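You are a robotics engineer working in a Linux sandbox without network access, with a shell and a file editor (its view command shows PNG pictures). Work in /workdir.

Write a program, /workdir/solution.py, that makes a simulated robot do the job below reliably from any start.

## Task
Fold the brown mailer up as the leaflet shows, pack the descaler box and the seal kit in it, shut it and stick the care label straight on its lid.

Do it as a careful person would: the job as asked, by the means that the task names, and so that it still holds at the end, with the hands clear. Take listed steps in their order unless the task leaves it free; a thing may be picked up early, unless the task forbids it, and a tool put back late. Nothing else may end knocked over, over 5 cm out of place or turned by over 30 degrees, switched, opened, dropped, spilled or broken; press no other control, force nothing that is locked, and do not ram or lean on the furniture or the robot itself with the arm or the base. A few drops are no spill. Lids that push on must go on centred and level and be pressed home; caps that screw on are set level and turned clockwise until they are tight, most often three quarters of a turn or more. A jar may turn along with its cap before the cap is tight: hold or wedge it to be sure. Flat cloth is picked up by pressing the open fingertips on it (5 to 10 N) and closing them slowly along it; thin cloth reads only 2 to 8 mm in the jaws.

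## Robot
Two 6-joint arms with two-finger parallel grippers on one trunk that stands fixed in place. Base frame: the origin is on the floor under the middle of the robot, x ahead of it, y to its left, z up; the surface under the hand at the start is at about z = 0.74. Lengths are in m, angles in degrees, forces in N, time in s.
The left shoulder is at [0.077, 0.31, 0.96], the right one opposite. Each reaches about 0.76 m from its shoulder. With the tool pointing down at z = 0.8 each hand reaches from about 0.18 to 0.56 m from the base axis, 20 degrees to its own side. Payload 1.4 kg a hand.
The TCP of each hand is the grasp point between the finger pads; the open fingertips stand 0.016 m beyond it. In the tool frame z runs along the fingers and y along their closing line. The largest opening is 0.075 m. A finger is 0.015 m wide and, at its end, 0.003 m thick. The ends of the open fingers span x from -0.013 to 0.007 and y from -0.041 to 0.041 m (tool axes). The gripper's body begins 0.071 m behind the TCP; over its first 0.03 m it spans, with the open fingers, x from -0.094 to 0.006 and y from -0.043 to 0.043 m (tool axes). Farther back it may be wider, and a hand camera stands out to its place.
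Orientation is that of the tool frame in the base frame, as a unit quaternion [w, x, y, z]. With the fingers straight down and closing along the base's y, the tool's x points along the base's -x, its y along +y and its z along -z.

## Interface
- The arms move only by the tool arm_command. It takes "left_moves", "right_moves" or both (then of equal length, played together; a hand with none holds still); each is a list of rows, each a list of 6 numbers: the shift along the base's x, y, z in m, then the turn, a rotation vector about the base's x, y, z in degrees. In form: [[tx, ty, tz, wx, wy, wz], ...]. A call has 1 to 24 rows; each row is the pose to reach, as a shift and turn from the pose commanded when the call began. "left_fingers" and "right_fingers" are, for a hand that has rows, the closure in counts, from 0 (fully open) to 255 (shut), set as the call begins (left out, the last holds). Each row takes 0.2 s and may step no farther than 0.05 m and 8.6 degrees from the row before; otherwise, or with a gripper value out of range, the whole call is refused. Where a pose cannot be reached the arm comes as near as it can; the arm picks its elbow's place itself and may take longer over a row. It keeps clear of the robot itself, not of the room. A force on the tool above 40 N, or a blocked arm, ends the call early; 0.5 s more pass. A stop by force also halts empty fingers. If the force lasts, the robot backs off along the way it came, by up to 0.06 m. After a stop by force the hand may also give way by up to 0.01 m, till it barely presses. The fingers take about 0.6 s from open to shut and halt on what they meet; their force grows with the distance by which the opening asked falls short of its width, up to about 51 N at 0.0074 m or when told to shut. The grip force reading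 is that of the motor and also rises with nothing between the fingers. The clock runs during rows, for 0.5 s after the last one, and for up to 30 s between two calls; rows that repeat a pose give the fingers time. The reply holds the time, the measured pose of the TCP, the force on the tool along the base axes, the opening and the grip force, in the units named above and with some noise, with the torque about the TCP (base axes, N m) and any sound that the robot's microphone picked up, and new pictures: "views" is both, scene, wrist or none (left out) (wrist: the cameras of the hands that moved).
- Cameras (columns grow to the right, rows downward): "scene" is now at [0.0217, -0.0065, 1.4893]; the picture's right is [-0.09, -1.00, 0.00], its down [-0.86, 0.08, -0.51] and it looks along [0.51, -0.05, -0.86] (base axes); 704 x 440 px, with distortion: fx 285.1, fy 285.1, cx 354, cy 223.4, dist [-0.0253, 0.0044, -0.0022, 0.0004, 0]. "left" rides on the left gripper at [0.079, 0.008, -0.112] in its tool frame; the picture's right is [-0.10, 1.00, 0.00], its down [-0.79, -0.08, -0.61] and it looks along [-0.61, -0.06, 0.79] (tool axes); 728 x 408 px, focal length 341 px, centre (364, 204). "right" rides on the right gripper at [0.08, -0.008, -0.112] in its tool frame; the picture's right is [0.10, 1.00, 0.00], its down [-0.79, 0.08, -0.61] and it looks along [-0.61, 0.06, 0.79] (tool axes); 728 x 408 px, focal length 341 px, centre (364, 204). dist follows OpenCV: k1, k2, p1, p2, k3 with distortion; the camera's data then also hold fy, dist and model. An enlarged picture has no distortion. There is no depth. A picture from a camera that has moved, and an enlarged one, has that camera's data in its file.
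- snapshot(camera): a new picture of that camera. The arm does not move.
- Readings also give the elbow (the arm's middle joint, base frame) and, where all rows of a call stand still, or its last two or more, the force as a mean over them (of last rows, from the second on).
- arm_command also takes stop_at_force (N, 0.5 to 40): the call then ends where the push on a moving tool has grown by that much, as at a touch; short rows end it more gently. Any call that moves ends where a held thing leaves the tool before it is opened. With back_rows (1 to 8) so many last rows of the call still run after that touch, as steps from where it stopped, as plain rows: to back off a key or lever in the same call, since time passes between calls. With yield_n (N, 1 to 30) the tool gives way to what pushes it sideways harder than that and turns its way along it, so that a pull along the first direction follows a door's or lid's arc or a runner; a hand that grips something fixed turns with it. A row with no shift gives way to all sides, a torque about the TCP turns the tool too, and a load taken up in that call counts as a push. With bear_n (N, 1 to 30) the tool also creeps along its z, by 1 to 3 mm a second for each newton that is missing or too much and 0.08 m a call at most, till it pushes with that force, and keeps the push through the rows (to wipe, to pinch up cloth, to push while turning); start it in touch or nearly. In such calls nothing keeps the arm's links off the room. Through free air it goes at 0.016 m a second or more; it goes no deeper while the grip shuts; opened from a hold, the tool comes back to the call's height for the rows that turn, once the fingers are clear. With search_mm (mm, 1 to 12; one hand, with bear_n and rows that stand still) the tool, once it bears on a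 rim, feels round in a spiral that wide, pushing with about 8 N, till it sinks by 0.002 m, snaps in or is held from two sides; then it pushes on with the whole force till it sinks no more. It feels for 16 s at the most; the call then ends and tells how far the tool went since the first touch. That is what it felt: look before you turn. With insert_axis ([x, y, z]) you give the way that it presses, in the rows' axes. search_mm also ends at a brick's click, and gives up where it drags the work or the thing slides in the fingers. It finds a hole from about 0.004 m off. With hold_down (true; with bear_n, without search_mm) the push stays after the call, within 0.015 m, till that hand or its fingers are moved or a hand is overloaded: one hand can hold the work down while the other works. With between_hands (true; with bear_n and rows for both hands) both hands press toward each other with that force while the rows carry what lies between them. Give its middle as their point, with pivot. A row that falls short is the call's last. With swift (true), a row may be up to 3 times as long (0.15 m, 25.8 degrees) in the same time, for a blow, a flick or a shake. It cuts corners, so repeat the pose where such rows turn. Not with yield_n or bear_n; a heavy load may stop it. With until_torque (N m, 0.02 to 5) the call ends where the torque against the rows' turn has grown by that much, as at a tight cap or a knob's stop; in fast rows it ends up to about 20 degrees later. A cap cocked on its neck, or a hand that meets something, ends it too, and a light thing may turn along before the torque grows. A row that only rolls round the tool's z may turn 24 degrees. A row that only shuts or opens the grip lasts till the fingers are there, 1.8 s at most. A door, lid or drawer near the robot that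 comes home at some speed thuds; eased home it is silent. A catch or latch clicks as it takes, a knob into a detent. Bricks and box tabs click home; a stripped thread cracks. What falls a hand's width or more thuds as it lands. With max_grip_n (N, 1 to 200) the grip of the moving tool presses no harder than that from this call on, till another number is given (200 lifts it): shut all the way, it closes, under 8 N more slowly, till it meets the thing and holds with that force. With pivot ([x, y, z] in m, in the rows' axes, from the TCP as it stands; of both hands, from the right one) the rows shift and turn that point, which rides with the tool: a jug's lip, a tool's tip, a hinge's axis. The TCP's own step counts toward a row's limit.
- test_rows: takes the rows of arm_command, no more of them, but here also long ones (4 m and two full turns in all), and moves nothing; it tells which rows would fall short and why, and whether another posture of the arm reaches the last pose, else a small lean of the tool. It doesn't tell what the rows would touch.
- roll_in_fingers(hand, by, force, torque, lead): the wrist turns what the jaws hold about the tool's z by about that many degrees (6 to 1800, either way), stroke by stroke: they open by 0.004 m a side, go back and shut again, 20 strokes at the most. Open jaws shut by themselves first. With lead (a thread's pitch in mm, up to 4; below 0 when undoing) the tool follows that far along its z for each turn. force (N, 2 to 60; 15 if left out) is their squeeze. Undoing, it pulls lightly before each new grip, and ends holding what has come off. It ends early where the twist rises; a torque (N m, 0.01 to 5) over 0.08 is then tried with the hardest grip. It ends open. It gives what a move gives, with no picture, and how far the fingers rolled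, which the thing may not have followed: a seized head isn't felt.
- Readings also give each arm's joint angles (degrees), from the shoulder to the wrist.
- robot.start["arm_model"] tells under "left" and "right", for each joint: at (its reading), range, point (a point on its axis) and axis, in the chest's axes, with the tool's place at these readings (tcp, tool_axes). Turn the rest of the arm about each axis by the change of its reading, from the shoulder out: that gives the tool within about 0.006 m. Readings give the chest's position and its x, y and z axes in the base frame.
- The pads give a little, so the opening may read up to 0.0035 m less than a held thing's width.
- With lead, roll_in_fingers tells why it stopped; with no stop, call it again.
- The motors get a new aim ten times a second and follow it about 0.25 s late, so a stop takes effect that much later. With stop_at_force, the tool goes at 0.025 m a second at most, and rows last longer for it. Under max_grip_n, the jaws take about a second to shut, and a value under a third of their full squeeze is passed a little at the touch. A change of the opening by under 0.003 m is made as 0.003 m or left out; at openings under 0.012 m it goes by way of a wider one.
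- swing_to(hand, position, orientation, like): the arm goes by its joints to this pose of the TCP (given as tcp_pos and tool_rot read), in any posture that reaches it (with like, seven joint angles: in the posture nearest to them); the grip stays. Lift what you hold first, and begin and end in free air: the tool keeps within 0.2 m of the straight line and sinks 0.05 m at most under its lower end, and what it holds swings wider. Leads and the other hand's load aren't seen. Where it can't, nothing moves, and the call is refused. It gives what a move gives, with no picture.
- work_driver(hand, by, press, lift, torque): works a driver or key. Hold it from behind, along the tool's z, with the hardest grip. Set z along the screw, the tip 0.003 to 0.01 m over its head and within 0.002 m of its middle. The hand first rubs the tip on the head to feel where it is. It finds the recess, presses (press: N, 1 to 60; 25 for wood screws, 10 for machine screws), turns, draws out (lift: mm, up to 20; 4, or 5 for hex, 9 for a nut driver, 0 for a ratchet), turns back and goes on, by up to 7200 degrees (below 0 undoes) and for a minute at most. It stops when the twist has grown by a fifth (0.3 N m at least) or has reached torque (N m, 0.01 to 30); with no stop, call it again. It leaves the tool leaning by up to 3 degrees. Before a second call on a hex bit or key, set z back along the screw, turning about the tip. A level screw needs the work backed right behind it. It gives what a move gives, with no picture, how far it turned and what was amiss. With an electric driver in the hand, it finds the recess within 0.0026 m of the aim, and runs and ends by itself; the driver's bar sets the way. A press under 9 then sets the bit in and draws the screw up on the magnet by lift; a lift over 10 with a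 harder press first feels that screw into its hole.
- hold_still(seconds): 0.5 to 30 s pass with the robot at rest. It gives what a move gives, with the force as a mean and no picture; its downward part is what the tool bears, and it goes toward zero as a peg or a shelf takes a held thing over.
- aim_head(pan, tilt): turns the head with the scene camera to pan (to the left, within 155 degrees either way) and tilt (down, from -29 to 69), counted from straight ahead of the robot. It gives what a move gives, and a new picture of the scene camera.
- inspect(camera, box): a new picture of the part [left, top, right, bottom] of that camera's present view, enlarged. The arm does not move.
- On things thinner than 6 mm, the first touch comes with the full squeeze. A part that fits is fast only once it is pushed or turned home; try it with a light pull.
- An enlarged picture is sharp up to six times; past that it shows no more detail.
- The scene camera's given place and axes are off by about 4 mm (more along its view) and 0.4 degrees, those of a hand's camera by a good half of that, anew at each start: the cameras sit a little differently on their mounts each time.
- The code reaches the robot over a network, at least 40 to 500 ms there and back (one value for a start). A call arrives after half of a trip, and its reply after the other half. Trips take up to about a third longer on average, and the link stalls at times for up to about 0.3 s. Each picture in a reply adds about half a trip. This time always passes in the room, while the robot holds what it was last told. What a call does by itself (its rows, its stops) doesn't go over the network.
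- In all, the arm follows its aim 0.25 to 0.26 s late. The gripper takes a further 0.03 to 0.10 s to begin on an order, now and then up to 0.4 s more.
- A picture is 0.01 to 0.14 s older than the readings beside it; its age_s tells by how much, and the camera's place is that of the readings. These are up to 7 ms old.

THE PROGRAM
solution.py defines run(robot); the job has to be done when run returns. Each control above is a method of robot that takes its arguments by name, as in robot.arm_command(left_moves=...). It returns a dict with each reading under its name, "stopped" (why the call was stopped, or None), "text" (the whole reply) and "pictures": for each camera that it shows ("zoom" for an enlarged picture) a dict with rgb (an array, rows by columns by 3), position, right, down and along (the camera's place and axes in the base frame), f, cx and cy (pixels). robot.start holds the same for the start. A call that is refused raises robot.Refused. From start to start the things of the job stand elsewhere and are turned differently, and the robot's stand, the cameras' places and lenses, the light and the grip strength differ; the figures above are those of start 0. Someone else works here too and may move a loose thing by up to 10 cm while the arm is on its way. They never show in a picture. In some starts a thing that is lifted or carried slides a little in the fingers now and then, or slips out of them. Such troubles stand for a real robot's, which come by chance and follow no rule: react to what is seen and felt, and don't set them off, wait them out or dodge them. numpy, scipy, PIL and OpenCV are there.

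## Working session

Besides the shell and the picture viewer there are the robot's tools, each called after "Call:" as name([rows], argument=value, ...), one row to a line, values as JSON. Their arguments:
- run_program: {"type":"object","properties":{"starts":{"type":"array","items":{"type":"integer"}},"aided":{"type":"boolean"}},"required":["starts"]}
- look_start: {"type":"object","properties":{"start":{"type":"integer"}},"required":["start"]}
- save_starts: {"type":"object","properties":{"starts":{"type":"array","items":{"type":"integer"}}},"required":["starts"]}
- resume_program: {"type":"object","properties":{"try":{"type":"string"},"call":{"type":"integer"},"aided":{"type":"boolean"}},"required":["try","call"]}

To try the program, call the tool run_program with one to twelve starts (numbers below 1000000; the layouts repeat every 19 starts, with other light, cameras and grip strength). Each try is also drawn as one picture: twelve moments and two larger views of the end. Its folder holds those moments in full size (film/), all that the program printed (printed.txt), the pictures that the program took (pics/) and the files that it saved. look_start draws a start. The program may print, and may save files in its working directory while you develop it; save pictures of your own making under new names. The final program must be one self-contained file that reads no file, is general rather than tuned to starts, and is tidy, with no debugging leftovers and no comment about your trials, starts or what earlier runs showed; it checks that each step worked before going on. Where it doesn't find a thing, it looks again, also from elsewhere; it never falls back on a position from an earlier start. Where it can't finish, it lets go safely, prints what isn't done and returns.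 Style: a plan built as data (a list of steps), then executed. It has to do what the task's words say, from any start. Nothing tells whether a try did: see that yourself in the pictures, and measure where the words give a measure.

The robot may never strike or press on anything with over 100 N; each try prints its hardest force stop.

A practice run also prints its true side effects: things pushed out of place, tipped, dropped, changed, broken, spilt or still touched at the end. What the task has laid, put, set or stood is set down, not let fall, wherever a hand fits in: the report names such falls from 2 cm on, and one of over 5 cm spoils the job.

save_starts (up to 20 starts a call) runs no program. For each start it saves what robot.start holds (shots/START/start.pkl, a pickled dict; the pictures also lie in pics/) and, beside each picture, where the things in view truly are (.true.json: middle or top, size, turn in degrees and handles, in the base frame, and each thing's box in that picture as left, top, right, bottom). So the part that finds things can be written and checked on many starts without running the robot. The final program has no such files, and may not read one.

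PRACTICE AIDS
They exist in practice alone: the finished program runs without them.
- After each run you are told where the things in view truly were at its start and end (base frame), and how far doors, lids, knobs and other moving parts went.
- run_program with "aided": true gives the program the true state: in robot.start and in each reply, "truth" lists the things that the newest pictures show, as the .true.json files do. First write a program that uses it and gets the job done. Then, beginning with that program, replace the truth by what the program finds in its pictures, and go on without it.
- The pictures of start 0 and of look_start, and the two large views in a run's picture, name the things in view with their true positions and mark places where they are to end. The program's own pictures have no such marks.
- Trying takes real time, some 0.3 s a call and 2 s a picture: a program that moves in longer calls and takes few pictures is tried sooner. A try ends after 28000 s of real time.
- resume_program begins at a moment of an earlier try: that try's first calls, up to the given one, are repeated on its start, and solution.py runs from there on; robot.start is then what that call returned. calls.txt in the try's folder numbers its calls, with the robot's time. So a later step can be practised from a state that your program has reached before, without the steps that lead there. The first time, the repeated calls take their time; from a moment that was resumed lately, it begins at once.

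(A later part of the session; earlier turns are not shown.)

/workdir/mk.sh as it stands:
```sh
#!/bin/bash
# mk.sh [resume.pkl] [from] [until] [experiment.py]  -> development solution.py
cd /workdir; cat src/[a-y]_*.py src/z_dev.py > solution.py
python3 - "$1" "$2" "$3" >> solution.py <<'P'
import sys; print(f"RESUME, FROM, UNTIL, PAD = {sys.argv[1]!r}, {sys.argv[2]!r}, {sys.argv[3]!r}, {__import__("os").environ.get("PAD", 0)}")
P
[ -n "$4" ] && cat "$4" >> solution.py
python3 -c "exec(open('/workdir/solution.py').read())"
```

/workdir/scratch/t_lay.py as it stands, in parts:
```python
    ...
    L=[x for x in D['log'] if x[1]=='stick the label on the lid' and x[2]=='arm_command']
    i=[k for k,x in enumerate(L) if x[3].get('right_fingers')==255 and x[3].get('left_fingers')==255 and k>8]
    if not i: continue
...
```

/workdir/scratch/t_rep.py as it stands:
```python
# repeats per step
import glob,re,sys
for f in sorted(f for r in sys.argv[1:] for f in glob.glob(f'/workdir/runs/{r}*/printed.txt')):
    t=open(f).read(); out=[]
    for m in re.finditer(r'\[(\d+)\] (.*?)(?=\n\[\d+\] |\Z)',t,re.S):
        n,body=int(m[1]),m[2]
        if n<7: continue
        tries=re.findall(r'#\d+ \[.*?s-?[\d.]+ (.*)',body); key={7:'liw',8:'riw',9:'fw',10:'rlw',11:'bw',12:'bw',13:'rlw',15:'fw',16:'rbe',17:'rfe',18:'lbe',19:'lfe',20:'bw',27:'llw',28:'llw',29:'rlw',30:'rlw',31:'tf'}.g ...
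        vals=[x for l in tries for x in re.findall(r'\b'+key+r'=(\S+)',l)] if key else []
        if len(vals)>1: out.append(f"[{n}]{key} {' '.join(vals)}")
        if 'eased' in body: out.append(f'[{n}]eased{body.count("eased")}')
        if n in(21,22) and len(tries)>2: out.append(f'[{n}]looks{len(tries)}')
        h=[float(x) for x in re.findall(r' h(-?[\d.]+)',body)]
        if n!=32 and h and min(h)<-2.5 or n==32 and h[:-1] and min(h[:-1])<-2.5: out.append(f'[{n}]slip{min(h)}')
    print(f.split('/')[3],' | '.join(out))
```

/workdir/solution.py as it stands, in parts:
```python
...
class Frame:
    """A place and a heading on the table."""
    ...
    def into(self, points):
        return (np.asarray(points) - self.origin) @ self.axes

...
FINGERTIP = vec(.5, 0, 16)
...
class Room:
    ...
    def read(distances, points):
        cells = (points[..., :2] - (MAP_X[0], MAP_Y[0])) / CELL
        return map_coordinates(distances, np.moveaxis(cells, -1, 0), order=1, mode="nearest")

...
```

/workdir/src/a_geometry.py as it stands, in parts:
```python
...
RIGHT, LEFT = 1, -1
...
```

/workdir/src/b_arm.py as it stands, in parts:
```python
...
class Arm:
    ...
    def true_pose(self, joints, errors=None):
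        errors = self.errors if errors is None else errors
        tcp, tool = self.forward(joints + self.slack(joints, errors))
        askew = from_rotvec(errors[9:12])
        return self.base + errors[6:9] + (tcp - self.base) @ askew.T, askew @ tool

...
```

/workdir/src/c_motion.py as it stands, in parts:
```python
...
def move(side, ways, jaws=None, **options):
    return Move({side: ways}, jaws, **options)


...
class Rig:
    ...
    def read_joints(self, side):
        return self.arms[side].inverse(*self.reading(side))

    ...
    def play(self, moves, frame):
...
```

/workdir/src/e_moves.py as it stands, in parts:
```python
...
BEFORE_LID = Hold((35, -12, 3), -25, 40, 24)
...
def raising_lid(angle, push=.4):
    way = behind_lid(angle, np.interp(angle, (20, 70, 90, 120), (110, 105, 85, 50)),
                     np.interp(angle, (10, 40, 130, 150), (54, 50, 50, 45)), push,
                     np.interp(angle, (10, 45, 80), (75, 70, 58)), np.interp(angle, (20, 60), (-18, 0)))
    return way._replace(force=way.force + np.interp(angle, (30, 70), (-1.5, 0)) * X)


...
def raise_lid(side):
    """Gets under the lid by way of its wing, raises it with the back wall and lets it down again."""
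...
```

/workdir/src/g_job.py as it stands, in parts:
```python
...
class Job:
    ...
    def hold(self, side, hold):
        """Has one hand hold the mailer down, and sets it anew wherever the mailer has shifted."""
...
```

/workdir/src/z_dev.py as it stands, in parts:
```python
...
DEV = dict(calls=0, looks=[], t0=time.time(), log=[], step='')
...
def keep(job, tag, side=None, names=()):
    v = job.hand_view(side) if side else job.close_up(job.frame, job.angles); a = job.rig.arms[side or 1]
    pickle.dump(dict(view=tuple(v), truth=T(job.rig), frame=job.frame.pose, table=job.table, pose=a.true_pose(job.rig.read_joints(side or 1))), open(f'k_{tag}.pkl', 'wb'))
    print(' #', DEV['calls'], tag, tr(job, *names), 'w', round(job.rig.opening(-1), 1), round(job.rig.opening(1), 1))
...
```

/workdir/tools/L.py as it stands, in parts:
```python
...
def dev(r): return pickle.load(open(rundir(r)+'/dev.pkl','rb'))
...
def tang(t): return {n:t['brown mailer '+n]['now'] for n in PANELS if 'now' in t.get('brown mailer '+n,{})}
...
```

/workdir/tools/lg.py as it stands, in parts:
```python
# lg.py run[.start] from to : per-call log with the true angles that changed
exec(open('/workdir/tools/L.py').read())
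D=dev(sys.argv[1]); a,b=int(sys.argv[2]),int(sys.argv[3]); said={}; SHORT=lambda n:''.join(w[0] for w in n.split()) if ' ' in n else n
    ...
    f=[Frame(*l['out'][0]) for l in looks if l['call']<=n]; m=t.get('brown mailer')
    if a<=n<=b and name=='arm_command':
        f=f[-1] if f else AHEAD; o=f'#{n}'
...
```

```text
truly, at the start (base frame, m): brown mailer middle [0.341, -0.009, 0.741], turned -100.0 degrees; descaler box middle [0.336, 0.233, 0.759], turned 49.0 degrees; brown mailer inside top [0.345, -0.009, 0.742], turned -100.0 degrees; seal kit middle [0.27, 0.285, 0.758], turned 54.0 degrees; care label middle [0.313, -0.463, 0.815], turned -55.0 degrees; brown mailer left front ear middle [0.287, 0.101, 0.741], turned to 0.0 degrees (shut 90.0, open 0.0); brown mailer left outer wall middle [0.361, 0.1, 0.741], turned to -0.0 degrees (shut 90.0, open 0.0); brown mailer left wall top middle [0.366, 0.13, 0.741], turned to -0.1 degrees (shut 90.0, open 0.0); brown mailer left inner wall middle [0.372, 0.16, 0.741], turned to -0.0 degrees (shut 90.0, open 0.0); brown mailer right wall top middle [0.316, -0.148, 0.741], turned to 0.0 degrees (shut 90.0, open 0.0); brown mailer right outer wall middle [0.321, -0.117, 0.741], turned to -0.0 degrees (shut 90.0, open 0.0); brown mailer right inner wall middle [0.31, -0.178, 0.741], turned to 0.0 degrees (shut 90.0, open 0.0); brown mailer front wall middle [0.268, 0.005, 0.741], turned to 0.1 degrees (shut 90.0, open 0.0); brown mailer right front ear middle [0.251, -0.092, 0.741], turned to -0.0 degrees (shut 90.0, open 0.0); brown mailer left back ear middle [0.431, 0.075, 0.741], turned to -0.0 degrees (shut 90.0, open 0.0); care set board middle [0.303, 0.259, 0.745], turned 52.0 degrees
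truly, at the end (base frame, m): brown mailer middle [0.397, -0.062, 0.741], turned -77.0 degrees; seal kit middle [0.396, -0.034, 0.751], turned 12.0 degrees; care label middle [0.406, -0.081, 0.798], turned -77.0 degrees; label feeder middle [0.362, -0.428, 0.777], turned -55.0 degrees; care set board middle [0.278, 0.278, 0.744], turned 52.0 degrees; trim ring middle [0.481, 0.44, 0.758], turned -90.0 degrees; trim ring middle [0.481, 0.37, 0.758], turned -90.0 degrees; panel dial middle [0.529, 0.44, 0.756], turned -90.0 degrees; panel dial rack middle [0.521, 0.405, 0.749], turned -90.0 degrees; panel dial middle [0.529, 0.37, 0.756], turned -90.0 degrees; display bezel middle [0.569, 0.405, 0.753], turned -90.0 degrees; brown mailer right front ear middle [0.389, -0.145, 0.768], turned to 89.9 degrees (shut 90.0, open 0.0); brown mailer right wall top middle [0.415, -0.139, 0.799], turned to 90.7 degrees (shut 90.0, open 0.0); brown mailer right outer wall middle [0.416, -0.141, 0.77], turned to 89.6 degrees (shut 90.0, open 0.0); brown mailer right inner wall middle [0.414, -0.136, 0.771], turned to 88.6 degrees (shut 90.0, open 0.0); brown mailer right lid wing middle [0.413, -0.13, 0.776], turned to 98.2 degrees (shut 90.0, open 0.0)
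truly, parts that move: brown mailer left front ear turns from 90 (shut) to 0 (open) degrees: 0 at the start, -35.1 to 172 on the way, 89.9 at the end; brown mailer left outer wall turns from 90 (shut) to 0 (open) degrees: -0 at the start, -0.7 to 90.6 on the way, 89.6 at the end; brown mailer left wall top turns from 90 (shut) to 0 (open) degrees: -0.1 at the start, -0.1 to 98.7 on the way, 91.9 at the end; brown mailer left inner wall turns from 90 (shut) to 0 (open) degrees: -0 at the start, -0 to 111 on the way, 87.4 at the end; brown mailer right wall top turns from 90 (shut) to 0 (open) degrees: 0 at the start, 0 to 102.6 on the way, 90.7 at the end; brown mailer right outer wall turns from 90 (shut) to 0 (open) degrees: -0 at the start, -0.1 to 90.5 on the way, 89.6 at the end; brown mailer right inner wall turns from 90 (shut) to 0 (open) degrees: 0 at the start, 0 to 110.6 on the way, 88.6 at the end; brown mailer front wall turns from 90 (shut) to 0 (open) degrees: 0.1 at the start, 0 to 155.6 on the way, 89.3 at the end
[-25.  19.  -2.] near 53 in clear the board out of the way
  #49 seal kit [-26.  18.  -1.] near 137 in clear the board out of the way
  #49 care set board [-25.  19.  -1.] near 97 in clear the board out of the way
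  #455 brown mailer [26. -3.  0.] near 94 in stick the label on the lid
  #455 descaler box [33. -1.  0.] near 68 in stick the label on the lid
  #455 seal kit [18. -2.  0.] near 66 in stick the label on the lid

============================================================================================================================================================================================================================================================================================================================================================================================================================================================================================================================================================================================================================================================================================================================================================================================================================================================================================================================================================================================================================================================================================================================================================================================================================================================================================================================================================================================================================================================================================================================================================================================================================================================================================================================================================================================================================================================================================================================================================================
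 DONE calls 503 real 1115 sim 1284.8 clicks 2 retries [] box [397. -62. -77.] seal [-28.   5.  11.] y89 t0 desc [28.  3. 11.] y90 t0 care [21.  4. 58.] y0 t3 llw=98 rlw=98

start 608: the program ran to its end; ended at 1267 s after 505 calls; force stops 0; side effects: none; picture: runs/130_start608/film.png
truly, at the start (base frame, m): brown mailer middle [0.326, -0.061, 0.741], turned -56.0 degrees; descaler box middle [0.409, 0.203, 0.757], turned -75.0 degrees; brown mailer inside top [0.329, -0.058, 0.742], turned -56.0 degrees; seal kit middle [0.489, 0.228, 0.757], turned -70.0 degrees; care label middle [0.295, -0.404, 0.815], turned -91.0 degrees; brown mailer left back ear middle [0.331, 0.062, 0.741], turned to 0.0 degrees (shut 90.0, open 0.0); brown mailer left lid wing middle [0.397, 0.101, 0.741], turned to 0.0 degrees (shut 90.0, open 0.0); brown mailer left wall top middle [0.247, 0.056, 0.741], turned to -0.0 degrees (shut 90.0, open 0.0); brown mailer left outer wall middle [0.264, 0.03, 0.741], turned to -0.0 degrees (shut 90.0, open 0.0); brown mailer left inner wall middle [0.229, 0.082, 0.741], turned to -0.0 degrees (shut 90.0, open 0.0); brown mailer back wall middle [0.388, -0.019, 0.741], turned to -0.0 degrees (shut 90.0, open 0.0); brown mailer lid middle [0.449, 0.023, 0.741], turned to -0.0 degrees (shut 90.0, open 0.0); brown mailer left front ear middle [0.21, -0.02, 0.741], turned to -0.0 degrees (shut 90.0, open 0.0); care set board middle [0.449, 0.216, 0.744], turned -73.0 degrees; brown mailer right front ear middle [0.32, -0.183, 0.741], turned to -0.0 degrees (shut 90.0, open 0.0); brown mailer front wall middle [0.264, -0.102, 0.741], turned to 0.0 degrees (shut 90.0, open 0.0)
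truly, at the end (base frame, m): brown mailer middle [0.403, -0.056, 0.741], turned -93.0 degrees; seal kit middle [0.403, -0.028, 0.751], turned -4.0 degrees; care label middle [0.405, -0.076, 0.798], turned -93.0 degrees; label feeder middle [0.337, -0.409, 0.777], turned -91.0 degrees; trim ring middle [0.481, 0.44, 0.758], turned -90.0 degrees; trim ring middle [0.481, 0.37, 0.758], turned -90.0 degrees; panel dial middle [0.529, 0.44, 0.756], turned -90.0 degrees; panel dial rack middle [0.521, 0.405, 0.749], turned -90.0 degrees; panel dial middle [0.529, 0.37, 0.756], turned -90.0 degrees; care set board middle [0.439, 0.246, 0.744], turned -73.0 degrees; display bezel middle [0.569, 0.405, 0.753], turned -90.0 degrees; brown mailer right wall top middle [0.398, -0.134, 0.799], turned to 93.8 degrees (shut 90.0, open 0.0); brown mailer right front ear middle [0.372, -0.132, 0.768], turned to 89.7 degrees (shut 90.0, open 0.0); brown mailer right outer wall middle [0.398, -0.137, 0.77], turned to 89.6 degrees (shut 90.0, open 0.0); fascia middle [0.641, 0.5, 0.76], turned -90.0 degrees; brown mailer right inner wall middle [0.398, -0.131, 0.77], turned to 85.5 degrees (shut 90.0, open 0.0)
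truly, parts that move: brown mailer left back ear turns from 90 (shut) to 0 (open) degrees: 0 at the start, -14.3 to 169.3 on the way, 90 at the end; brown mailer left lid wing turns from 90 (shut) to 0 (open) degrees: 0 at the start, -4.8 to 172 on the way, 97.9 at the end; brown mailer left wall top turns from 90 (shut) to 0 (open) degrees: -0 at the start, -0 to 101.2 on the way, 95.1 at the end; brown mailer left outer wall turns from 90 (shut) to 0 (open) degrees: -0 at the start, -0.2 to 90.6 on the way, 89.6 at the end; brown mailer left inner wall turns from 90 (shut) to 0 (open) degrees: -0 at the start, -0 to 109.7 on the way, 84.2 at the end; brown mailer back wall turns from 90 (shut) to 0 (open) degrees: -0 at the start, -0 to 147.7 on the way, 91.1 at the end; brown mailer lid turns from 90 (shut) to 0 (open) degrees: -0 at the start, -10 to 91.5 on the way, 91.5 at the end; brown mailer left front ear turns from 90 (shut) to 0 (open) degrees: -0 at the start, -28.1 to 168.3 on the way, 89.8 at the end
s awayMOVED
  #50 descaler box [-10.  31.   0.] near 74 in clear the board out of the way
  #50 seal kit [-10.  30.   0.] near 77 in clear the board out of the way
  #50 care set board [-10.  30.   0.] near 65 in clear the board out of the way
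  #245 brown mailer [38.  8.  0.] near 135 in make room for folding the walls
  #475 label feeder [-18.  -4.   0.] near 136 in stick the label on the lid

============================================================================================================================================================================================================================================================================================================================================================================================================================================================================================================================================================================================================================================================================================================================================================================================================================================================================================================================================================================================================================================================================================================================================================================================================================================================================================================================================================================================================================================================================================================================================================================================================================================================================================================================================================================================================================================================================================================================================================================
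 DONE calls 505 real 1121 sim 1266.6 clicks 2 retries [] box [403. -56. -93.] seal [-28.  -1.  11.] y89 t0 desc [31. -1. 11.] y89 t0 care [20.  3. 58.] y0 t3 llw=98 lwt=95 liw=84 rwt=94 riw=86 rlw=98

start 609: the program ran to its end; ended at 1126 s after 479 calls; force stops 0; side effects: none; picture: runs/130_start609/film.png
truly, at the start (base frame, m): brown mailer middle [0.408, -0.038, 0.741], turned -104.0 degrees; descaler box middle [0.562, 0.267, 0.757], turned 16.0 degrees; brown mailer inside top [0.412, -0.039, 0.742], turned -104.0 degrees; seal kit middle [0.535, 0.347, 0.757], turned 21.0 degrees; care label middle [0.431, -0.333, 0.815], turned -98.0 degrees; brown mailer right front ear middle [0.314, -0.116, 0.741], turned to -0.0 degrees (shut 90.0, open 0.0); brown mailer right outer wall middle [0.382, -0.145, 0.741], turned to -0.0 degrees (shut 90.0, open 0.0); brown mailer right wall top middle [0.375, -0.176, 0.741], turned to -0.0 degrees (shut 90.0, open 0.0); brown mailer front wall middle [0.336, -0.021, 0.741], turned to 0.0 degrees (shut 90.0, open 0.0); brown mailer right inner wall middle [0.368, -0.205, 0.741], turned to -0.0 degrees (shut 90.0, open 0.0); brown mailer right back ear middle [0.456, -0.151, 0.741], turned to 0.0 degrees (shut 90.0, open 0.0); brown mailer back wall middle [0.481, -0.056, 0.741], turned to -0.0 degrees (shut 90.0, open 0.0); brown mailer left front ear middle [0.36, 0.074, 0.741], turned to -0.0 degrees (shut 90.0, open 0.0); brown mailer left outer wall middle [0.434, 0.069, 0.741], turned to -0.0 degrees (shut 90.0, open 0.0); brown mailer right lid wing middle [0.531, -0.165, 0.741], turned to 0.0 degrees (shut 90.0, open 0.0); brown mailer left back ear middle [0.503, 0.04, 0.741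], turned to 0.0 degrees (shut 90.0, open 0.0)
truly, at the end (base frame, m): brown mailer middle [0.403, -0.003, 0.741], turned -75.0 degrees; seal kit middle [0.398, 0.026, 0.751], turned 15.0 degrees; care label middle [0.409, -0.023, 0.798], turned -76.0 degrees; label feeder middle [0.491, -0.342, 0.777], turned -98.0 degrees; trim ring middle [0.581, 0.47, 0.758], turned -90.0 degrees; trim ring middle [0.581, 0.54, 0.758], turned -90.0 degrees; care set board middle [0.548, 0.307, 0.744], turned 19.0 degrees; panel dial rack middle [0.621, 0.505, 0.749], turned -90.0 degrees; panel dial middle [0.629, 0.47, 0.756], turned -90.0 degrees; panel dial middle [0.629, 0.54, 0.756], turned -90.0 degrees; brown mailer left wall top middle [0.382, 0.073, 0.799], turned to 89.6 degrees (shut 90.0, open 0.0); display bezel middle [0.669, 0.505, 0.753], turned -90.0 degrees; brown mailer left outer wall middle [0.382, 0.075, 0.77], turned to 89.5 degrees (shut 90.0, open 0.0); brown mailer right front ear middle [0.398, -0.086, 0.768], turned to 89.4 degrees (shut 90.0, open 0.0); brown mailer left front ear middle [0.357, 0.066, 0.768], turned to 89.7 degrees (shut 90.0, open 0.0); brown mailer left inner wall middle [0.383, 0.07, 0.771], turned to 89.7 degrees (shut 90.0, open 0.0)
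truly, parts that move: brown mailer right front ear turns from 90 (shut) to 0 (open) degrees: -0 at the start, -28.8 to 172 on the way, 89.4 at the end; brown mailer right outer wall turns from 90 (shut) to 0 (open) degrees: -0 at the start, -0.4 to 90.5 on the way, 89.5 at the end; brown mailer right wall top turns from 90 (shut) to 0 (open) degrees: -0 at the start, -0 to 103.1 on the way, 90.5 at the end; brown mailer front wall turns from 90 (shut) to 0 (open) degrees: 0 at the start, 0 to 153.8 on the way, 89.3 at the end; brown mailer right inner wall turns from 90 (shut) to 0 (open) degrees: -0 at the start, -0 to 110.1 on the way, 88.8 at the end; brown mailer right back ear turns from 90 (shut) to 0 (open) degrees: 0 at the start, -11.1 to 165.5 on the way, 89.4 at the end; brown mailer back wall turns from 90 (shut) to 0 (open) degrees: -0 at the start, -0 to 146.2 on the way, 91.1 at the end; brown mailer left front ear turns from 90 (shut) to 0 (open) degrees: -0 at the start, -28.8 to 172 on the way, 89.7 at the end
6 [402.3   0.4 -74.3] e[-0.7  3.4  0.7] s0.95 tf=112/88 llw=90/96
  label [ 0.4 -0.7  0. ] -1.1 60 0.65

[35] take the hands awayMOVED
  #213 brown mailer [ 4. -9.  0.] near 128 in make room for folding the walls
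  #431 brown mailer [37.  0.  0.] near 96 in stick the label on the lid
  #431 descaler box [46.  2.  0.] near 66 in stick the label on the lid
  #431 seal kit [27.  0.  0.] near 66 in stick the label on the lid

============================================================================================================================================================================================================================================================================================================================================================================================================================================================================================================================================================================================================================================================================================================================================================================================================================================================================================================================================================================================================================================================================================================================================================================================================================================================================================================================================================================================================================================================================================================================================================================================================================================================================================================================================================================================================================================================================================================================================================================
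 DONE calls 479 real 1001 sim 1126.4 clicks 2 retries [] box [403.  -3. -75.] seal [-29.   3.  11.] y90 t0 desc [30.  3. 11.] y92 t0 care [21.  1. 58.] y-1 t3 rlw=96 llw=96

start 610: the program ran to its end; ended at 1219 s after 491 calls; force stops 0; side effects: none; picture: runs/130_start610/film.png
truly, at the start (base frame, m): brown mailer middle [0.33, -0.107, 0.741], turned -94.0 degrees; descaler box middle [0.275, 0.246, 0.757], turned -111.0 degrees; brown mailer inside top [0.334, -0.107, 0.742], turned -94.0 degrees; seal kit middle [0.355, 0.22, 0.757], turned -106.0 degrees; care label middle [0.321, -0.427, 0.815], turned -99.0 degrees; brown mailer right outer wall middle [0.323, -0.217, 0.741], turned to -0.0 degrees (shut 90.0, open 0.0); brown mailer left front ear middle [0.264, -0.004, 0.741], turned to -0.0 degrees (shut 90.0, open 0.0); brown mailer right back ear middle [0.396, -0.21, 0.741], turned to 0.0 degrees (shut 90.0, open 0.0); brown mailer right wall top middle [0.32, -0.248, 0.741], turned to -0.0 degrees (shut 90.0, open 0.0); brown mailer left wall top middle [0.34, 0.034, 0.741], turned to -0.0 degrees (shut 90.0, open 0.0); brown mailer left inner wall middle [0.342, 0.065, 0.741], turned to -0.0 degrees (shut 90.0, open 0.0); brown mailer left outer wall middle [0.338, 0.003, 0.741], turned to -0.0 degrees (shut 90.0, open 0.0); brown mailer right inner wall middle [0.318, -0.278, 0.741], turned to -0.0 degrees (shut 90.0, open 0.0); brown mailer right front ear middle [0.25, -0.2, 0.741], turned to -0.0 degrees (shut 90.0, open 0.0); brown mailer back wall middle [0.405, -0.112, 0.741], turned to -0.0 degrees (shut 90.0, open 0.0); brown mailer front wall middle [0.256, -0.102, 0.741], turned to 0.0 degrees (shut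 90.0, open 0.0)
truly, at the end (base frame, m): brown mailer middle [0.391, -0.052, 0.741], turned -79.0 degrees; seal kit middle [0.388, -0.024, 0.751], turned -169.0 degrees; care label middle [0.396, -0.074, 0.798], turned -80.0 degrees; label feeder middle [0.381, -0.437, 0.777], turned -99.0 degrees; trim ring middle [0.481, 0.44, 0.758], turned -90.0 degrees; trim ring middle [0.481, 0.37, 0.758], turned -90.0 degrees; care set board middle [0.315, 0.233, 0.744], turned -108.0 degrees; panel dial middle [0.529, 0.44, 0.756], turned -90.0 degrees; panel dial rack middle [0.521, 0.405, 0.749], turned -90.0 degrees; panel dial middle [0.529, 0.37, 0.756], turned -90.0 degrees; display bezel middle [0.569, 0.405, 0.753], turned -90.0 degrees; brown mailer right wall top middle [0.405, -0.129, 0.799], turned to 89.7 degrees (shut 90.0, open 0.0); brown mailer right front ear middle [0.379, -0.134, 0.768], turned to 89.9 degrees (shut 90.0, open 0.0); brown mailer right outer wall middle [0.406, -0.132, 0.77], turned to 89.6 degrees (shut 90.0, open 0.0); brown mailer right inner wall middle [0.405, -0.127, 0.771], turned to 89.6 degrees (shut 90.0, open 0.0); brown mailer right lid wing middle [0.404, -0.122, 0.776], turned to 93.9 degrees (shut 90.0, open 0.0)
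truly, parts that move: brown mailer right outer wall turns from 90 (shut) to 0 (open) degrees: -0 at the start, -0.2 to 90.5 on the way, 89.6 at the end; brown mailer left front ear turns from 90 (shut) to 0 (open) degrees: -0 at the start, -35.3 to 171.3 on the way, 89.9 at the end; brown mailer right back ear turns from 90 (shut) to 0 (open) degrees: 0 at the start, -15.8 to 167 on the way, 90 at the end; brown mailer right wall top turns from 90 (shut) to 0 (open) degrees: -0 at the start, -0 to 103.1 on the way, 89.7 at the end; brown mailer left wall top turns from 90 (shut) to 0 (open) degrees: -0 at the start, -0 to 95.7 on the way, 95 at the end; brown mailer left inner wall turns from 90 (shut) to 0 (open) degrees: -0 at the start, -0 to 110.6 on the way, 84.3 at the end; brown mailer left outer wall turns from 90 (shut) to 0 (open) degrees: -0 at the start, -0.4 to 90.7 on the way, 89.6 at the end; brown mailer right inner wall turns from 90 (shut) to 0 (open) degrees: -0 at the start, -0 to 111.5 on the way, 89.6 at the end
 [3.8 0.4 0. ] -0.6 60 0.67

[35] take the hands awayMOVED
  #224 brown mailer [7. 8. 0.] near 131 in make room for folding the walls
  #370 descaler box [ 1. -9.  0.] near 71 in pack the seal kit
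  #444 brown mailer [-2. 25.  0.] near 98 in stick the label on the lid
  #444 descaler box [ 6. 24.  0.] near 64 in stick the label on the lid
  #444 seal kit [-8. 24.  0.] near 69 in stick the label on the lid

============================================================================================================================================================================================================================================================================================================================================================================================================================================================================================================================================================================================================================================================================================================================================================================================================================================================================================================================================================================================================================================================================================================================================================================================================================================================================================================================================================================================================================================================================================================================================================================================================================================================================================================================================================================================================================================================================================================================================================================
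 DONE calls 491 real 1062 sim 1219.3 clicks 2 retries [] box [391. -52. -79.] seal [-28.   2.  11.] y-90 t0 desc [35. -1. 11.] y-89 t0 care [23.  1. 58.] y-1 t3 lwt=95 liw=84 rlw=94 llw=94

start 611: the program ran to its end; ended at 1150 s after 478 calls; force stops 0; side effects: none; picture: runs/130_start611/film.png
truly, at the start (base frame, m): brown mailer middle [0.454, -0.038, 0.741], turned -109.0 degrees; descaler box middle [0.484, 0.392, 0.757], turned -164.0 degrees; brown mailer inside top [0.458, -0.039, 0.742], turned -109.0 degrees; seal kit middle [0.51, 0.312, 0.757], turned -159.0 degrees; care label middle [0.539, -0.341, 0.815], turned -83.0 degrees; brown mailer left front ear middle [0.417, 0.079, 0.741], turned to -0.0 degrees (shut 90.0, open 0.0); brown mailer front wall middle [0.383, -0.013, 0.741], turned to 0.0 degrees (shut 90.0, open 0.0); brown mailer left wall top middle [0.5, 0.096, 0.741], turned to -0.0 degrees (shut 90.0, open 0.0); brown mailer left outer wall middle [0.49, 0.066, 0.741], turned to -0.0 degrees (shut 90.0, open 0.0); brown mailer left inner wall middle [0.51, 0.125, 0.741], turned to -0.0 degrees (shut 90.0, open 0.0); brown mailer right inner wall middle [0.398, -0.2, 0.741], turned to -0.0 degrees (shut 90.0, open 0.0); brown mailer right front ear middle [0.353, -0.106, 0.741], turned to -0.0 degrees (shut 90.0, open 0.0); care set board middle [0.497, 0.352, 0.744], turned -162.0 degrees; brown mailer left back ear middle [0.555, 0.031, 0.741], turned to 0.0 degrees (shut 90.0, open 0.0); brown mailer right wall top middle [0.408, -0.171, 0.741], turned to -0.0 degrees (shut 90.0, open 0.0); brown mailer back wall middle [0.525, -0.062, 0.741], turned to -0.0 degrees (shut 90.0, open 0.0)
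truly, at the end (base frame, m): brown mailer middle [0.44, -0.013, 0.741], turned -73.0 degrees; seal kit middle [0.436, 0.014, 0.751], turned -163.0 degrees; care label middle [0.452, -0.033, 0.799], turned -74.0 degrees; care set board middle [0.497, 0.352, 0.744], turned -162.0 degrees; label feeder middle [0.598, -0.334, 0.777], turned -83.0 degrees; trim ring middle [0.631, 0.47, 0.758], turned -90.0 degrees; trim ring middle [0.631, 0.54, 0.758], turned -90.0 degrees; brown mailer right front ear middle [0.437, -0.095, 0.768], turned to 89.9 degrees (shut 90.0, open 0.0); panel dial rack middle [0.671, 0.505, 0.749], turned -90.0 degrees
truly, parts that move: brown mailer left front ear turns from 90 (shut) to 0 (open) degrees: -0 at the start, -26.8 to 172 on the way, 90 at the end; brown mailer front wall turns from 90 (shut) to 0 (open) degrees: 0 at the start, -0.1 to 152.3 on the way, 89.3 at the end; brown mailer left wall top turns from 90 (shut) to 0 (open) degrees: -0 at the start, -0 to 94.9 on the way, 92 at the end; brown mailer left outer wall turns from 90 (shut) to 0 (open) degrees: -0 at the start, -0.2 to 90.5 on the way, 89.6 at the end; brown mailer left inner wall turns from 90 (shut) to 0 (open) degrees: -0 at the start, -0 to 105.7 on the way, 87.3 at the end; brown mailer right inner wall turns from 90 (shut) to 0 (open) degrees: -0 at the start, -0 to 107.6 on the way, 89.8 at the end; brown mailer right front ear turns from 90 (shut) to 0 (open) degrees: -0 at the start, -26.8 to 172 on the way, 89.9 at the end; brown mailer left back ear turns from 90 (shut) to 0 (open) degrees: 0 at the start, -25.2 to 166.1 on the way, 90 at the end
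. ] -1.8 60 0.76
  #475 [443.4 -15.9 -73. ] e[ 3.4 -2.9 -0. ] s0.98 tf=114/88
  label [1.9 4.9 0. ] -1.8 60 0.71

[35] take the hands awayMOVED
  #339 brown mailer [ 8. -4.  0.] near 59 in pack the descaler box
  #430 brown mailer [36.  3.  0.] near 95 in stick the label on the lid
  #430 descaler box [46.  4.  0.] near 62 in stick the label on the lid
  #430 seal kit [26.  3.  0.] near 70 in stick the label on the lid

============================================================================================================================================================================================================================================================================================================================================================================================================================================================================================================================================================================================================================================================================================================================================================================================================================================================================================================================================================================================================================================================================================================================================================================================================================================================================================================================================================================================================================================================================================================================================================================================================================================================================================================================================================================================================================================================================================================================================================================
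 DONE calls 478 real 1007 sim 1150.1 clicks 2 retries [] box [440. -13. -73.] seal [-27.   4.  11.] y-90 t0 desc [32. -1. 11.] y-91 t0 care [23.  6. 59.] y-1 t3 rlw=98 llw=98
```

```bash
cd /workdir; python3 scratch/t_rep.py 130; grep -v "^=" runs/130_start600/printed.txt | sed -n '/^\[3\]/,/^Trying/p' | cut -c1-200 | grep -v "^$" | head -60
```

```text
130_start600 [11]bw 0/1 0/1 0/1 0/1 0/1 0/1 0/1 0/1 0/1
130_start601 [21]looks3 | [22]looks3
130_start602 [21]looks3 | [22]looks3
130_start603 [21]looks3 | [22]looks3 | [29]slip-2.8
130_start604 [21]looks3 | [22]looks3 | [29]slip-2.7
130_start605 [21]looks3 | [22]looks3 | [29]slip-3.6
130_start606 [21]looks3 | [22]looks3
130_start607 [21]looks3 | [22]looks3
130_start608 [11]eased1 | [21]looks3 | [22]looks3 | [29]slip-3.0
130_start609 [21]looks3 | [22]looks3
130_start610 [21]looks3 | [22]looks3
130_start611 [21]looks3 | [22]looks3
[3] clear the board out of the way  edge_to_shove [385.1 281.1 -86.8]
  #60 [ 283.1  100.  -105.6] e[ 4.1 -6.   0.4] s0.88 
[4] slide the blank to where both hands reach it  goal [375.  51. -96.] [ 14. 141.  81.] [34. 56. 57. 28.] [98. 28. 29. 22.] 0.96 now 32.96
  #71 [ 341.8   69.5 -100.3] e[ 3.8 -6.5  0.7] s0.95 
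  #80 [360.2  52.2 -95.4] e[ 4.2 -5.8  0.6] s0.94 
  #89 [363.6  50.7 -94.8] e[ 3.6 -6.3  0.2] s0.94 
  #98 [366.3  50.4 -94.6] e[ 3.3 -5.6  0.4] s0.94 
  #107 [367.1  50.  -94.4] e[ 4.1 -6.   0.6] s0.95 
  #111 [367.1  50.1 -94.4] e[ 4.1 -5.9  0.6] s0.94 
  goal [387.  49. -95.] [ 21. 158. 101.] [22. 71. 57. 32.] [99. 38. 34. 28.] 0.72 now 1.79
  #120 [372.1  48.2 -93.3] e[ 4.1 -5.8  0.7] s0.94 
  #129 [375.2  48.  -93.1] e[ 4.2 -6.  -0.1] s0.96 
  #138 [377.   48.  -93.1] e[ 4.  -6.  -0.1] s0.94 
  #142 [376.9  48.1 -93.1] e[ 3.9 -5.9 -0.1] s0.94 
  goal [387.  49. -95.] [ 29. 158.  97.] [22. 71. 57. 32.] [99. 38. 34. 28.] 0.68 now 1.05
  #151 [378.   48.3 -93.1] e[ 4.  -5.7 -0.1] s0.93 
  #155 [378.   48.3 -93.1] e[ 4.  -5.7 -0.1] s0.94 
[5] measure the arms cal 1.8>0.6 cal 1.8>0.8 cal 1.1>0.9 cal 1.6>1.2 cal 1.0>0.5 cal 1.6>0.9 cal 1.6>0.9 cal 1.0>0.6 touch 1.5>1.2  #181 [378.   48.1 -93.1] e[ 4.  -5.9 -0.1] s0.94 
 cal 1.5>0.7 cal 1.1>0.7 cal 0.9>0.6 cal 2.2>2.1 cal 1.9>0.9 cal 2.6>1.1 cal 1.4>1.0 cal 0.4>0.3 touch 1.6>1.3  #205 [377.9  48.2 -93.1] e[ 3.9 -5.8 -0.1] s0.94 
[6] bring the hands to the blank
[7] pry up the left side flap  #211 [377.9  48.3 -93.1] e[ 3.9 -5.7 -0.1] s0.95 
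  #224 [378.   48.1 -93.1] e[ 4.  -5.9 -0.1] s0.95 liw=19/14
[8] pry up the right side flap  #227 [378.2  48.1 -93.1] e[ 4.2 -5.9 -0.1] s0.95 
  #231 [377.8  48.  -93. ] e[ 3.8 -6.  -0. ] s0.95 
  #244 [377.7  48.4 -93.1] e[ 3.7 -5.6 -0.1] s0.95 riw=9/3
[9] pry up the front wall  #258 [378.7  48.1 -92.8] e[ 4.7 -5.9  0.2] s0.96 fw=15/18
[10] pry up the right lid wing  #271 [378.6  48.4 -92.6] e[ 4.6 -5.6  0.4] s0.97 rlw=20/20
[11] raise the lid  #274 [378.7  48.5 -92.6] e[ 4.7 -5.5  0.4] s0.96 
  #278 [378.7  48.1 -92.6] e[ 4.7 -5.9  0.4] s0.97 
  #288 [379.   48.  -92.4] e[ 4.  -6.   0.6] s0.95 bw=0/1
  #298 [379.3  48.  -92.4] e[ 4.3 -6.   0.6] s0.96 bw=0/1
  #308 [379.5  47.9 -92.4] e[ 4.5 -6.1  0.6] s0.96 bw=0/1
Trying again to raise the lid, as the back wall does not stay where it was folded.
```

View /workdir/runs/130_start600/film.png

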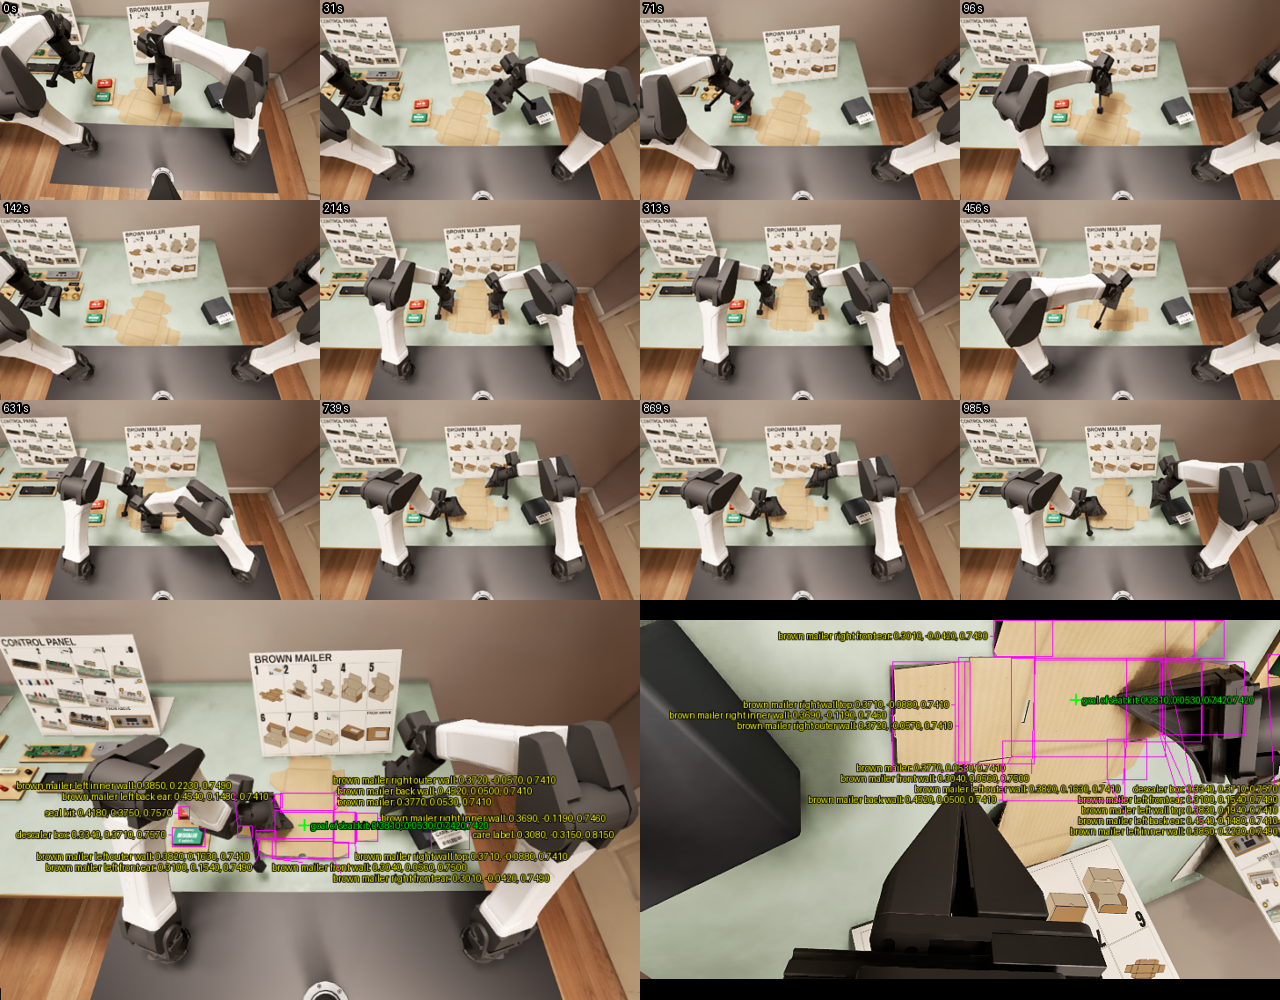

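```bash
cd /workdir; python3 tools/lg.py 130.600 276 298; echo; python3 - <<'E'
exec(open('/workdir/tools/L.py').read())
for r in ('118.410','130.600','130.601','130.606','130.608','130.609','130.611','118.409','122.448'):
    D=dev(r); L=[x for x in D['log'] if x[1]=='raise the lid' and x[2]=='arm_command']
    i=[k for k,x in enumerate(L) if x[3].get('right_fingers')==255][0]
    o=r
    for n,step,name,k,rr,meas,goal in L[i+2:i+7]:
        t={x['name']:x for x in rr.get('truth') or []}; ta=tang(t); f=Frame(*[l for l in D['looks'] if l['call']<=n][-1]['out'][0])
        p=meas[1][0]+meas[1][1]@FINGERTIP; g=goal[1][0]+goal[1][1]@FINGERTIP
        o+=f" | {f.into(p).round().astype(int)}e{((p-g)@f.axes).round().astype(int)} w{ta.get('right lid wing',np.nan):.0f} b{ta.get('back wall',np.nan):.0f} l{ta.get('lid',np.nan):.0f}"
    print(re.sub(' +',' ',o), f.pose)
E
diff <(sed -n '/^def bearing_lid/,/^def crease_back/p' runs/118_start410/solution.py) <(sed -n '/^def bearing_lid/,/^def crease_back/p' src/e_moves.py)
```

```text
#276 l[-34 -12 3]e[1 0 0]w0 @[374. 54. 0.] -93.0 t0
#277 l[-35 -15 0]e[ 0 -3 -3]w0 
#279 r[133 157 79]e[ 0 -1 -1]w0 
#280 r[132 157 11]e[-1 0 -1]w0 @[375. 54. 0.] -93.0 t0
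#281 r[120 159 6]e[0 1 2]w0 
#282 r[112 157 17]e[-1 -1 -3]w0 rlw=30
#283 r[ 76 154 4]e[-1 -2 0]w0 rlw=51
#284 r[ 65 131 71]e[-5 -2 6]w0 rlw=44
#285 r[58 58 90]e[ 0 -2 0]w0 
#286 r[ 61 150 24]e[-1 2 0]w0 
#287 r[190 -18 115]e[0 2 0]w0 
#289 r[133 159 81]e[0 1 1]w0 
#290 r[132 158 14]e[0 0 2]w0 
#291 r[115 158 7]e[-5 0 3]w0 
#292 r[109 155 20]e[-4 -3 1]w0 
#293 r[ 76 153 5]e[-1 -3 1]w0 rlw=51
#294 r[ 65 131 70]e[-6 -1 5]w0 rlw=46
#295 r[58 59 88]e[ 0 -1 -2]w0 
#296 r[ 62 150 24]e[0 1 0]w0 
#297 r[191 -18 116]e[1 2 1]w0 

118.410 | [118 156 4]e[-3 -2 0] w20 b0 l-0 | [112 156 18]e[-1 -2 -1] w33 b0 l-0 | [ 77 155 4]e[ 0 -1 0] w51 b0 l-0 | [ 67 129 69]e[-4 -3 3] w44 b1 l-1 | [58 59 89]e[ 0 -1 -1] w44 b1 lnan [ 347.5   32.1 -102.3]
130.600 | [120 159 6]e[0 1 2] w20 b-0 l-0 | [112 157 17]e[-1 -1 -3] w30 b0 l-0 | [ 76 154 4]e[-1 -2 0] w51 b1 l-0 | [ 65 131 71]e[-5 -2 6] w44 b1 l-1 | [58 58 90]e[ 0 -2 0] w44 b1 lnan [378.7  48.1 -92.6]
130.601 | [120 158 5]e[0 1 1] w16 b0 l-0 | [112 157 17]e[-1 -1 -2] w28 b1 l0 | [ 76 156 5]e[-1 0 1] w51 b0 l-0 | [ 76 133 58]e[ 5 1 -7] w54 b30 l5 | [71 76 91]e[13 15 1] w28 b73 l6 [398.4 -33.2 -93.8]
130.606 | [118 156 5]e[-2 -1 1] w19 b0 l-0 | [112 157 19]e[-1 -1 0] w33 b1 l0 | [ 77 153 4]e[ 0 -3 0] w51 b0 l-0 | [ 76 132 58]e[ 6 0 -8] w54 b30 l5 | [60 66 89]e[2 6 0] w27 b80 l6 [366.4  11.4 -97.7]
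130.608 | [117 157 4]e[-3 0 0] w23 b0 l-0 | [110 156 18]e[-3 -2 -1] w34 b1 l0 | [ 76 153 4]e[-1 -3 0] w51 b0 l-0 | [ 75 133 59]e[ 4 0 -6] w54 b31 l6 | [70 75 91]e[12 14 1] w29 b73 l6 [351.  -60.3 -92.3]
130.609 | [119 158 5]e[-2 0 1] w20 b-0 l-0 | [112 157 18]e[-1 -1 -1] w32 b1 l0 | [ 77 154 4]e[ 0 -2 0] w51 b0 l-0 | [ 76 132 59]e[ 5 -1 -7] w54 b32 l5 | [71 75 91]e[13 14 1] w29 b74 l6 [363.   10.8 -97.7]
130.611 | [119 158 4]e[-1 1 0] w19 b-0 l-0 | [111 157 17]e[-2 -1 -2] w32 b1 l0 | [ 77 153 3]e[ 0 -3 -1] w50 b0 l0 | [ 76 132 58]e[ 5 0 -7] w54 b31 l5 | [71 75 90]e[13 14 0] w28 b73 l6 [399.7 -13.6 -92.8]
118.409 | [119 157 5]e[-1 -1 1] w18 b-0 l-0 | [110 156 19]e[-3 -2 0] w34 b1 l-0 | [ 76 156 4]e[-1 0 0] w50 b0 l-0 | [ 75 134 59]e[ 4 2 -6] w54 b28 l6 | [59 60 85]e[ 1 0 -5] w44 b16 lnan [369.  -46.4 -88.9]
122.448 | [120 164 5]e[-1 7 2] w23 b0 l-0 | [111 163 18]e[-2 5 -1] w34 b0 l0 | [ 77 161 5]e[0 5 1] w53 b0 l-0 | [ 74 139 59]e[ 4 6 -6] w57 b30 l6 | [61 73 87]e[ 3 12 -3] w29 b76 l7 [ 339.1   27.7 -103.8]
11a12,14
> BESIDE_LID = [Way((125, 147, 55), aim(0, 50, -10)), Way((165, 120, 105), aim(0, 40))]
> 
> 
20c23,24
<         move(side, [bearing_lid(angle) for angle in range(75, 14, -10)], step=12)]
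---
>         move(side, [bearing_lid(angle) for angle in range(75, 14, -10)], step=12),
>         move(side, BESIDE_LID + [resting()])]
```

```bash
cd /workdir; ls runs/130_start600/s1*; ls runs/118_start410/s1*; cat > exp/lid.py <<'E'
def experiment(job):
    job.hold(LEFT, BEFORE_LID); M = raise_lid(RIGHT); job.rig.play(M[:5], job.frame); keep(job, 'a', RIGHT); keep(job, 'as')
    def show(tag):
        p = job.rig.arms[1].true_pose(job.rig.read_joints(1)); A = DEV['angles']
        print(tag, job.frame.into(p[0] + p[1] @ FINGERTIP), f"w{A['right lid wing']:.0f} b{A['back wall']:.0f} l{A['lid']:.0f}", job.rig.reply['right_wrist_force'])
    show('wedge')
    for a in (2, 4, 6, 8, 10, 12, 15, 18, 22, 26):
        job.rig.play([move(RIGHT, [raising_lid(a)])], job.frame); show(a)
        if a in (8, 18): keep(job, f'b{a}', RIGHT); keep(job, f's{a}')
E
PAD=0 ./mk.sh 130_start600/s10_271.pkl "" "" exp/lid.py
```

```text
runs/130_start600/s10_271.pkl
runs/118_start410/s10_186.pkl
```

Call:
resume_program(try="130_start600", call=271, aided=true)

```text
start 600: the program ran to its end; ended at 722 s after 28 calls; force stops 0; side effects: cs box is still touched; cs box right dust is still touched; picture: runs/131_start600/film.png
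truly, at the start (base frame, m): brown mailer middle [0.279, 0.106, 0.741], turned -106.0 degrees; descaler box middle [0.337, 0.342, 0.758], turned -89.0 degrees; brown mailer inside top [0.283, 0.105, 0.742], turned -106.0 degrees; seal kit middle [0.421, 0.347, 0.758], turned -84.0 degrees; care label middle [0.308, -0.315, 0.815], turned -71.0 degrees; brown mailer right outer wall middle [0.249, 0.001, 0.741], turned to -0.0 degrees (shut 90.0, open 0.0); brown mailer right wall top middle [0.241, -0.03, 0.741], turned to -0.0 degrees (shut 90.0, open 0.0); brown mailer right back ear middle [0.323, -0.008, 0.741], turned to -0.0 degrees (shut 90.0, open 0.0); care set board middle [0.379, 0.344, 0.745], turned -87.0 degrees; brown mailer right inner wall middle [0.232, -0.059, 0.741], turned to -0.0 degrees (shut 90.0, open 0.0); brown mailer left inner wall middle [0.326, 0.272, 0.741], turned to -0.0 degrees (shut 90.0, open 0.0); brown mailer right front ear middle [0.182, 0.032, 0.741], turned to 0.0 degrees (shut 90.0, open 0.0); brown mailer back wall middle [0.352, 0.086, 0.741], turned to -0.0 degrees (shut 90.0, open 0.0); brown mailer left wall top middle [0.318, 0.242, 0.741], turned to -0.1 degrees (shut 90.0, open 0.0); brown mailer right lid wing middle [0.397, -0.025, 0.741], turned to -0.0 degrees (shut 90.0, open 0.0); brown mailer front wall middle [0.207, 0.127, 0.741], turned to 0.0 degrees (shut 90.0, open 0.0)
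truly, at the end (base frame, m): brown mailer middle [0.375, 0.054, 0.741], turned -93.0 degrees; descaler box middle [0.334, 0.371, 0.757], turned -90.0 degrees; brown mailer inside top [0.379, 0.054, 0.742], turned -93.0 degrees; seal kit middle [0.418, 0.375, 0.757], turned -85.0 degrees; care label middle [0.308, -0.315, 0.815], turned -71.0 degrees; brown mailer right lid wing middle [0.521, -0.024, 0.763], turned to 92.5 degrees (shut 90.0, open 0.0); brown mailer left outer wall middle [0.38, 0.164, 0.741], turned to 0.5 degrees (shut 90.0, open 0.0); brown mailer front wall middle [0.302, 0.058, 0.75], turned to 17.9 degrees (shut 90.0, open 0.0); brown mailer left front ear middle [0.308, 0.156, 0.749], turned to 0.1 degrees (shut 90.0, open 0.0); brown mailer right back ear middle [0.443, -0.047, 0.741], turned to 0.1 degrees (shut 90.0, open 0.0); brown mailer lid middle [0.523, 0.047, 0.742], turned to -1.0 degrees (shut 90.0, open 0.0); brown mailer back wall middle [0.45, 0.051, 0.741], turned to 0.9 degrees (shut 90.0, open 0.0); brown mailer left wall top middle [0.381, 0.196, 0.742], turned to 2.6 degrees (shut 90.0, open 0.0); brown mailer left back ear middle [0.452, 0.149, 0.742], turned to 0.3 degrees (shut 90.0, open 0.0); brown mailer tuck flap middle [0.594, 0.044, 0.741], turned to -0.8 degrees (shut 90.0, open 0.0); brown mailer left inner wall middle [0.383, 0.225, 0.75], turned to 13.5 degrees (shut 90.0, open 0.0)
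truly, parts that move: brown mailer right outer wall turns from 90 (shut) to 0 (open) degrees: -0 at the start, -0 to 1.6 on the way, 0 at the end; brown mailer right wall top turns from 90 (shut) to 0 (open) degrees: -0 at the start, -0 to 22.4 on the way, 4.8 at the end; brown mailer right back ear turns from 90 (shut) to 0 (open) degrees: -0 at the start, -0 to 0.2 on the way, 0.1 at the end; brown mailer right inner wall turns from 90 (shut) to 0 (open) degrees: -0 at the start, -0 to 18.3 on the way, 3.1 at the end; brown mailer left inner wall turns from 90 (shut) to 0 (open) degrees: -0 at the start, -0 to 32.9 on the way, 13.5 at the end; brown mailer right front ear turns from 90 (shut) to 0 (open) degrees: 0 at the start, 0 to 0 on the way, 0 at the end; brown mailer back wall turns from 90 (shut) to 0 (open) degrees: -0 at the start, -0.1 to 5.9 on the way, 0.9 at the end; brown mailer left wall top turns from 90 (shut) to 0 (open) degrees: -0.1 at the start, -0.1 to 15 on the way, 2.6 at the end
  #274 [378.7  48.5 -92.6] e[ 4.7 -5.5  0.4] s0.96 
  #278 [378.8  48.3 -92.6] e[ 4.8 -5.7  0.4] s0.96 
 # 284 a seal [-328.   25.   17.] y8 t0 desc [-320.  -59.   17.] y3 t0 care [366. -55.  75.] y22 t0 w 0.0 0.0
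 # 285 as seal [-328.   25.   17.] y8 t0 desc [-320.  -59.   17.] y3 t0 care [366. -55.  75.] y22 t0 w 0.0 0.0
wedge [ 76.9 154.2   4.7] w51 b0 l-0 [-1.1, -0.6, 1.3]
2 [ 75.9 154.7   3.4] w51 b0 l-0 [-2.6, -2.8, 0.8]
4 [ 75.7 154.9   5. ] w52 b0 l-0 [3.0, -0.9, -1.9]
6 [ 76.6 153.2   8.1] w51 b2 l-1 [3.9, -0.6, -3.1]
8 [ 76.9 152.1   8.6] w52 b3 l-2 [-2.4, -2.2, -0.7]
 # 290 b8 seal [-328.   25.   17.] y8 t0 desc [-320.  -59.   17.] y3 t0 care [366. -55.  75.] y22 t0 w 0.0 0.0
 # 291 s8 seal [-328.   25.   17.] y8 t0 desc [-320.  -59.   17.] y3 t0 care [366. -55.  75.] y22 t0 w 0.0 0.0
10 [ 77.  151.7   9.8] w52 b3 l-2 [2.7, -1.1, -3.3]
12 [ 77.4 151.   11.5] w52 b4 l-3 [1.9, 0.1, -2.3]
15 [ 78.6 149.   13.6] w52 b5 l-4 [-0.3, -1.5, -2.9]
18 [ 79.1 148.5  16.7] w53 b6 l-5 [4.1, -0.5, -5.0]
 # 296 b18 seal [-328.   25.   17.] y8 t0 desc [-320.  -59.   17.] y3 t0 care [366. -55.  75.] y22 t0 w 0.0 0.0
 # 297 s18 seal [-328.   25.   17.] y8 t0 desc [-320.  -59.   17.] y3 t0 care [366. -55.  75.] y22 t0 w 0.0 0.0
22 [ 79.8 146.2  24.3] w67 b6 l-5 [0.1, -0.8, -4.0]
26 [ 72.2 144.8  42.4] w92 b1 l-1 [0.5, -1.0, -1.8]
MOVED


 DONE calls 299 real 388 sim 721.7 clicks 0 retries [] box [375.  54. -93.] seal [-323.   26.   17.] y8 t0 desc [-314.  -58.   17.] y3 t0 care [372. -48.  75.] y22 t0 fw=18 rwt=5 riw=3 lwt=3 liw=14
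```

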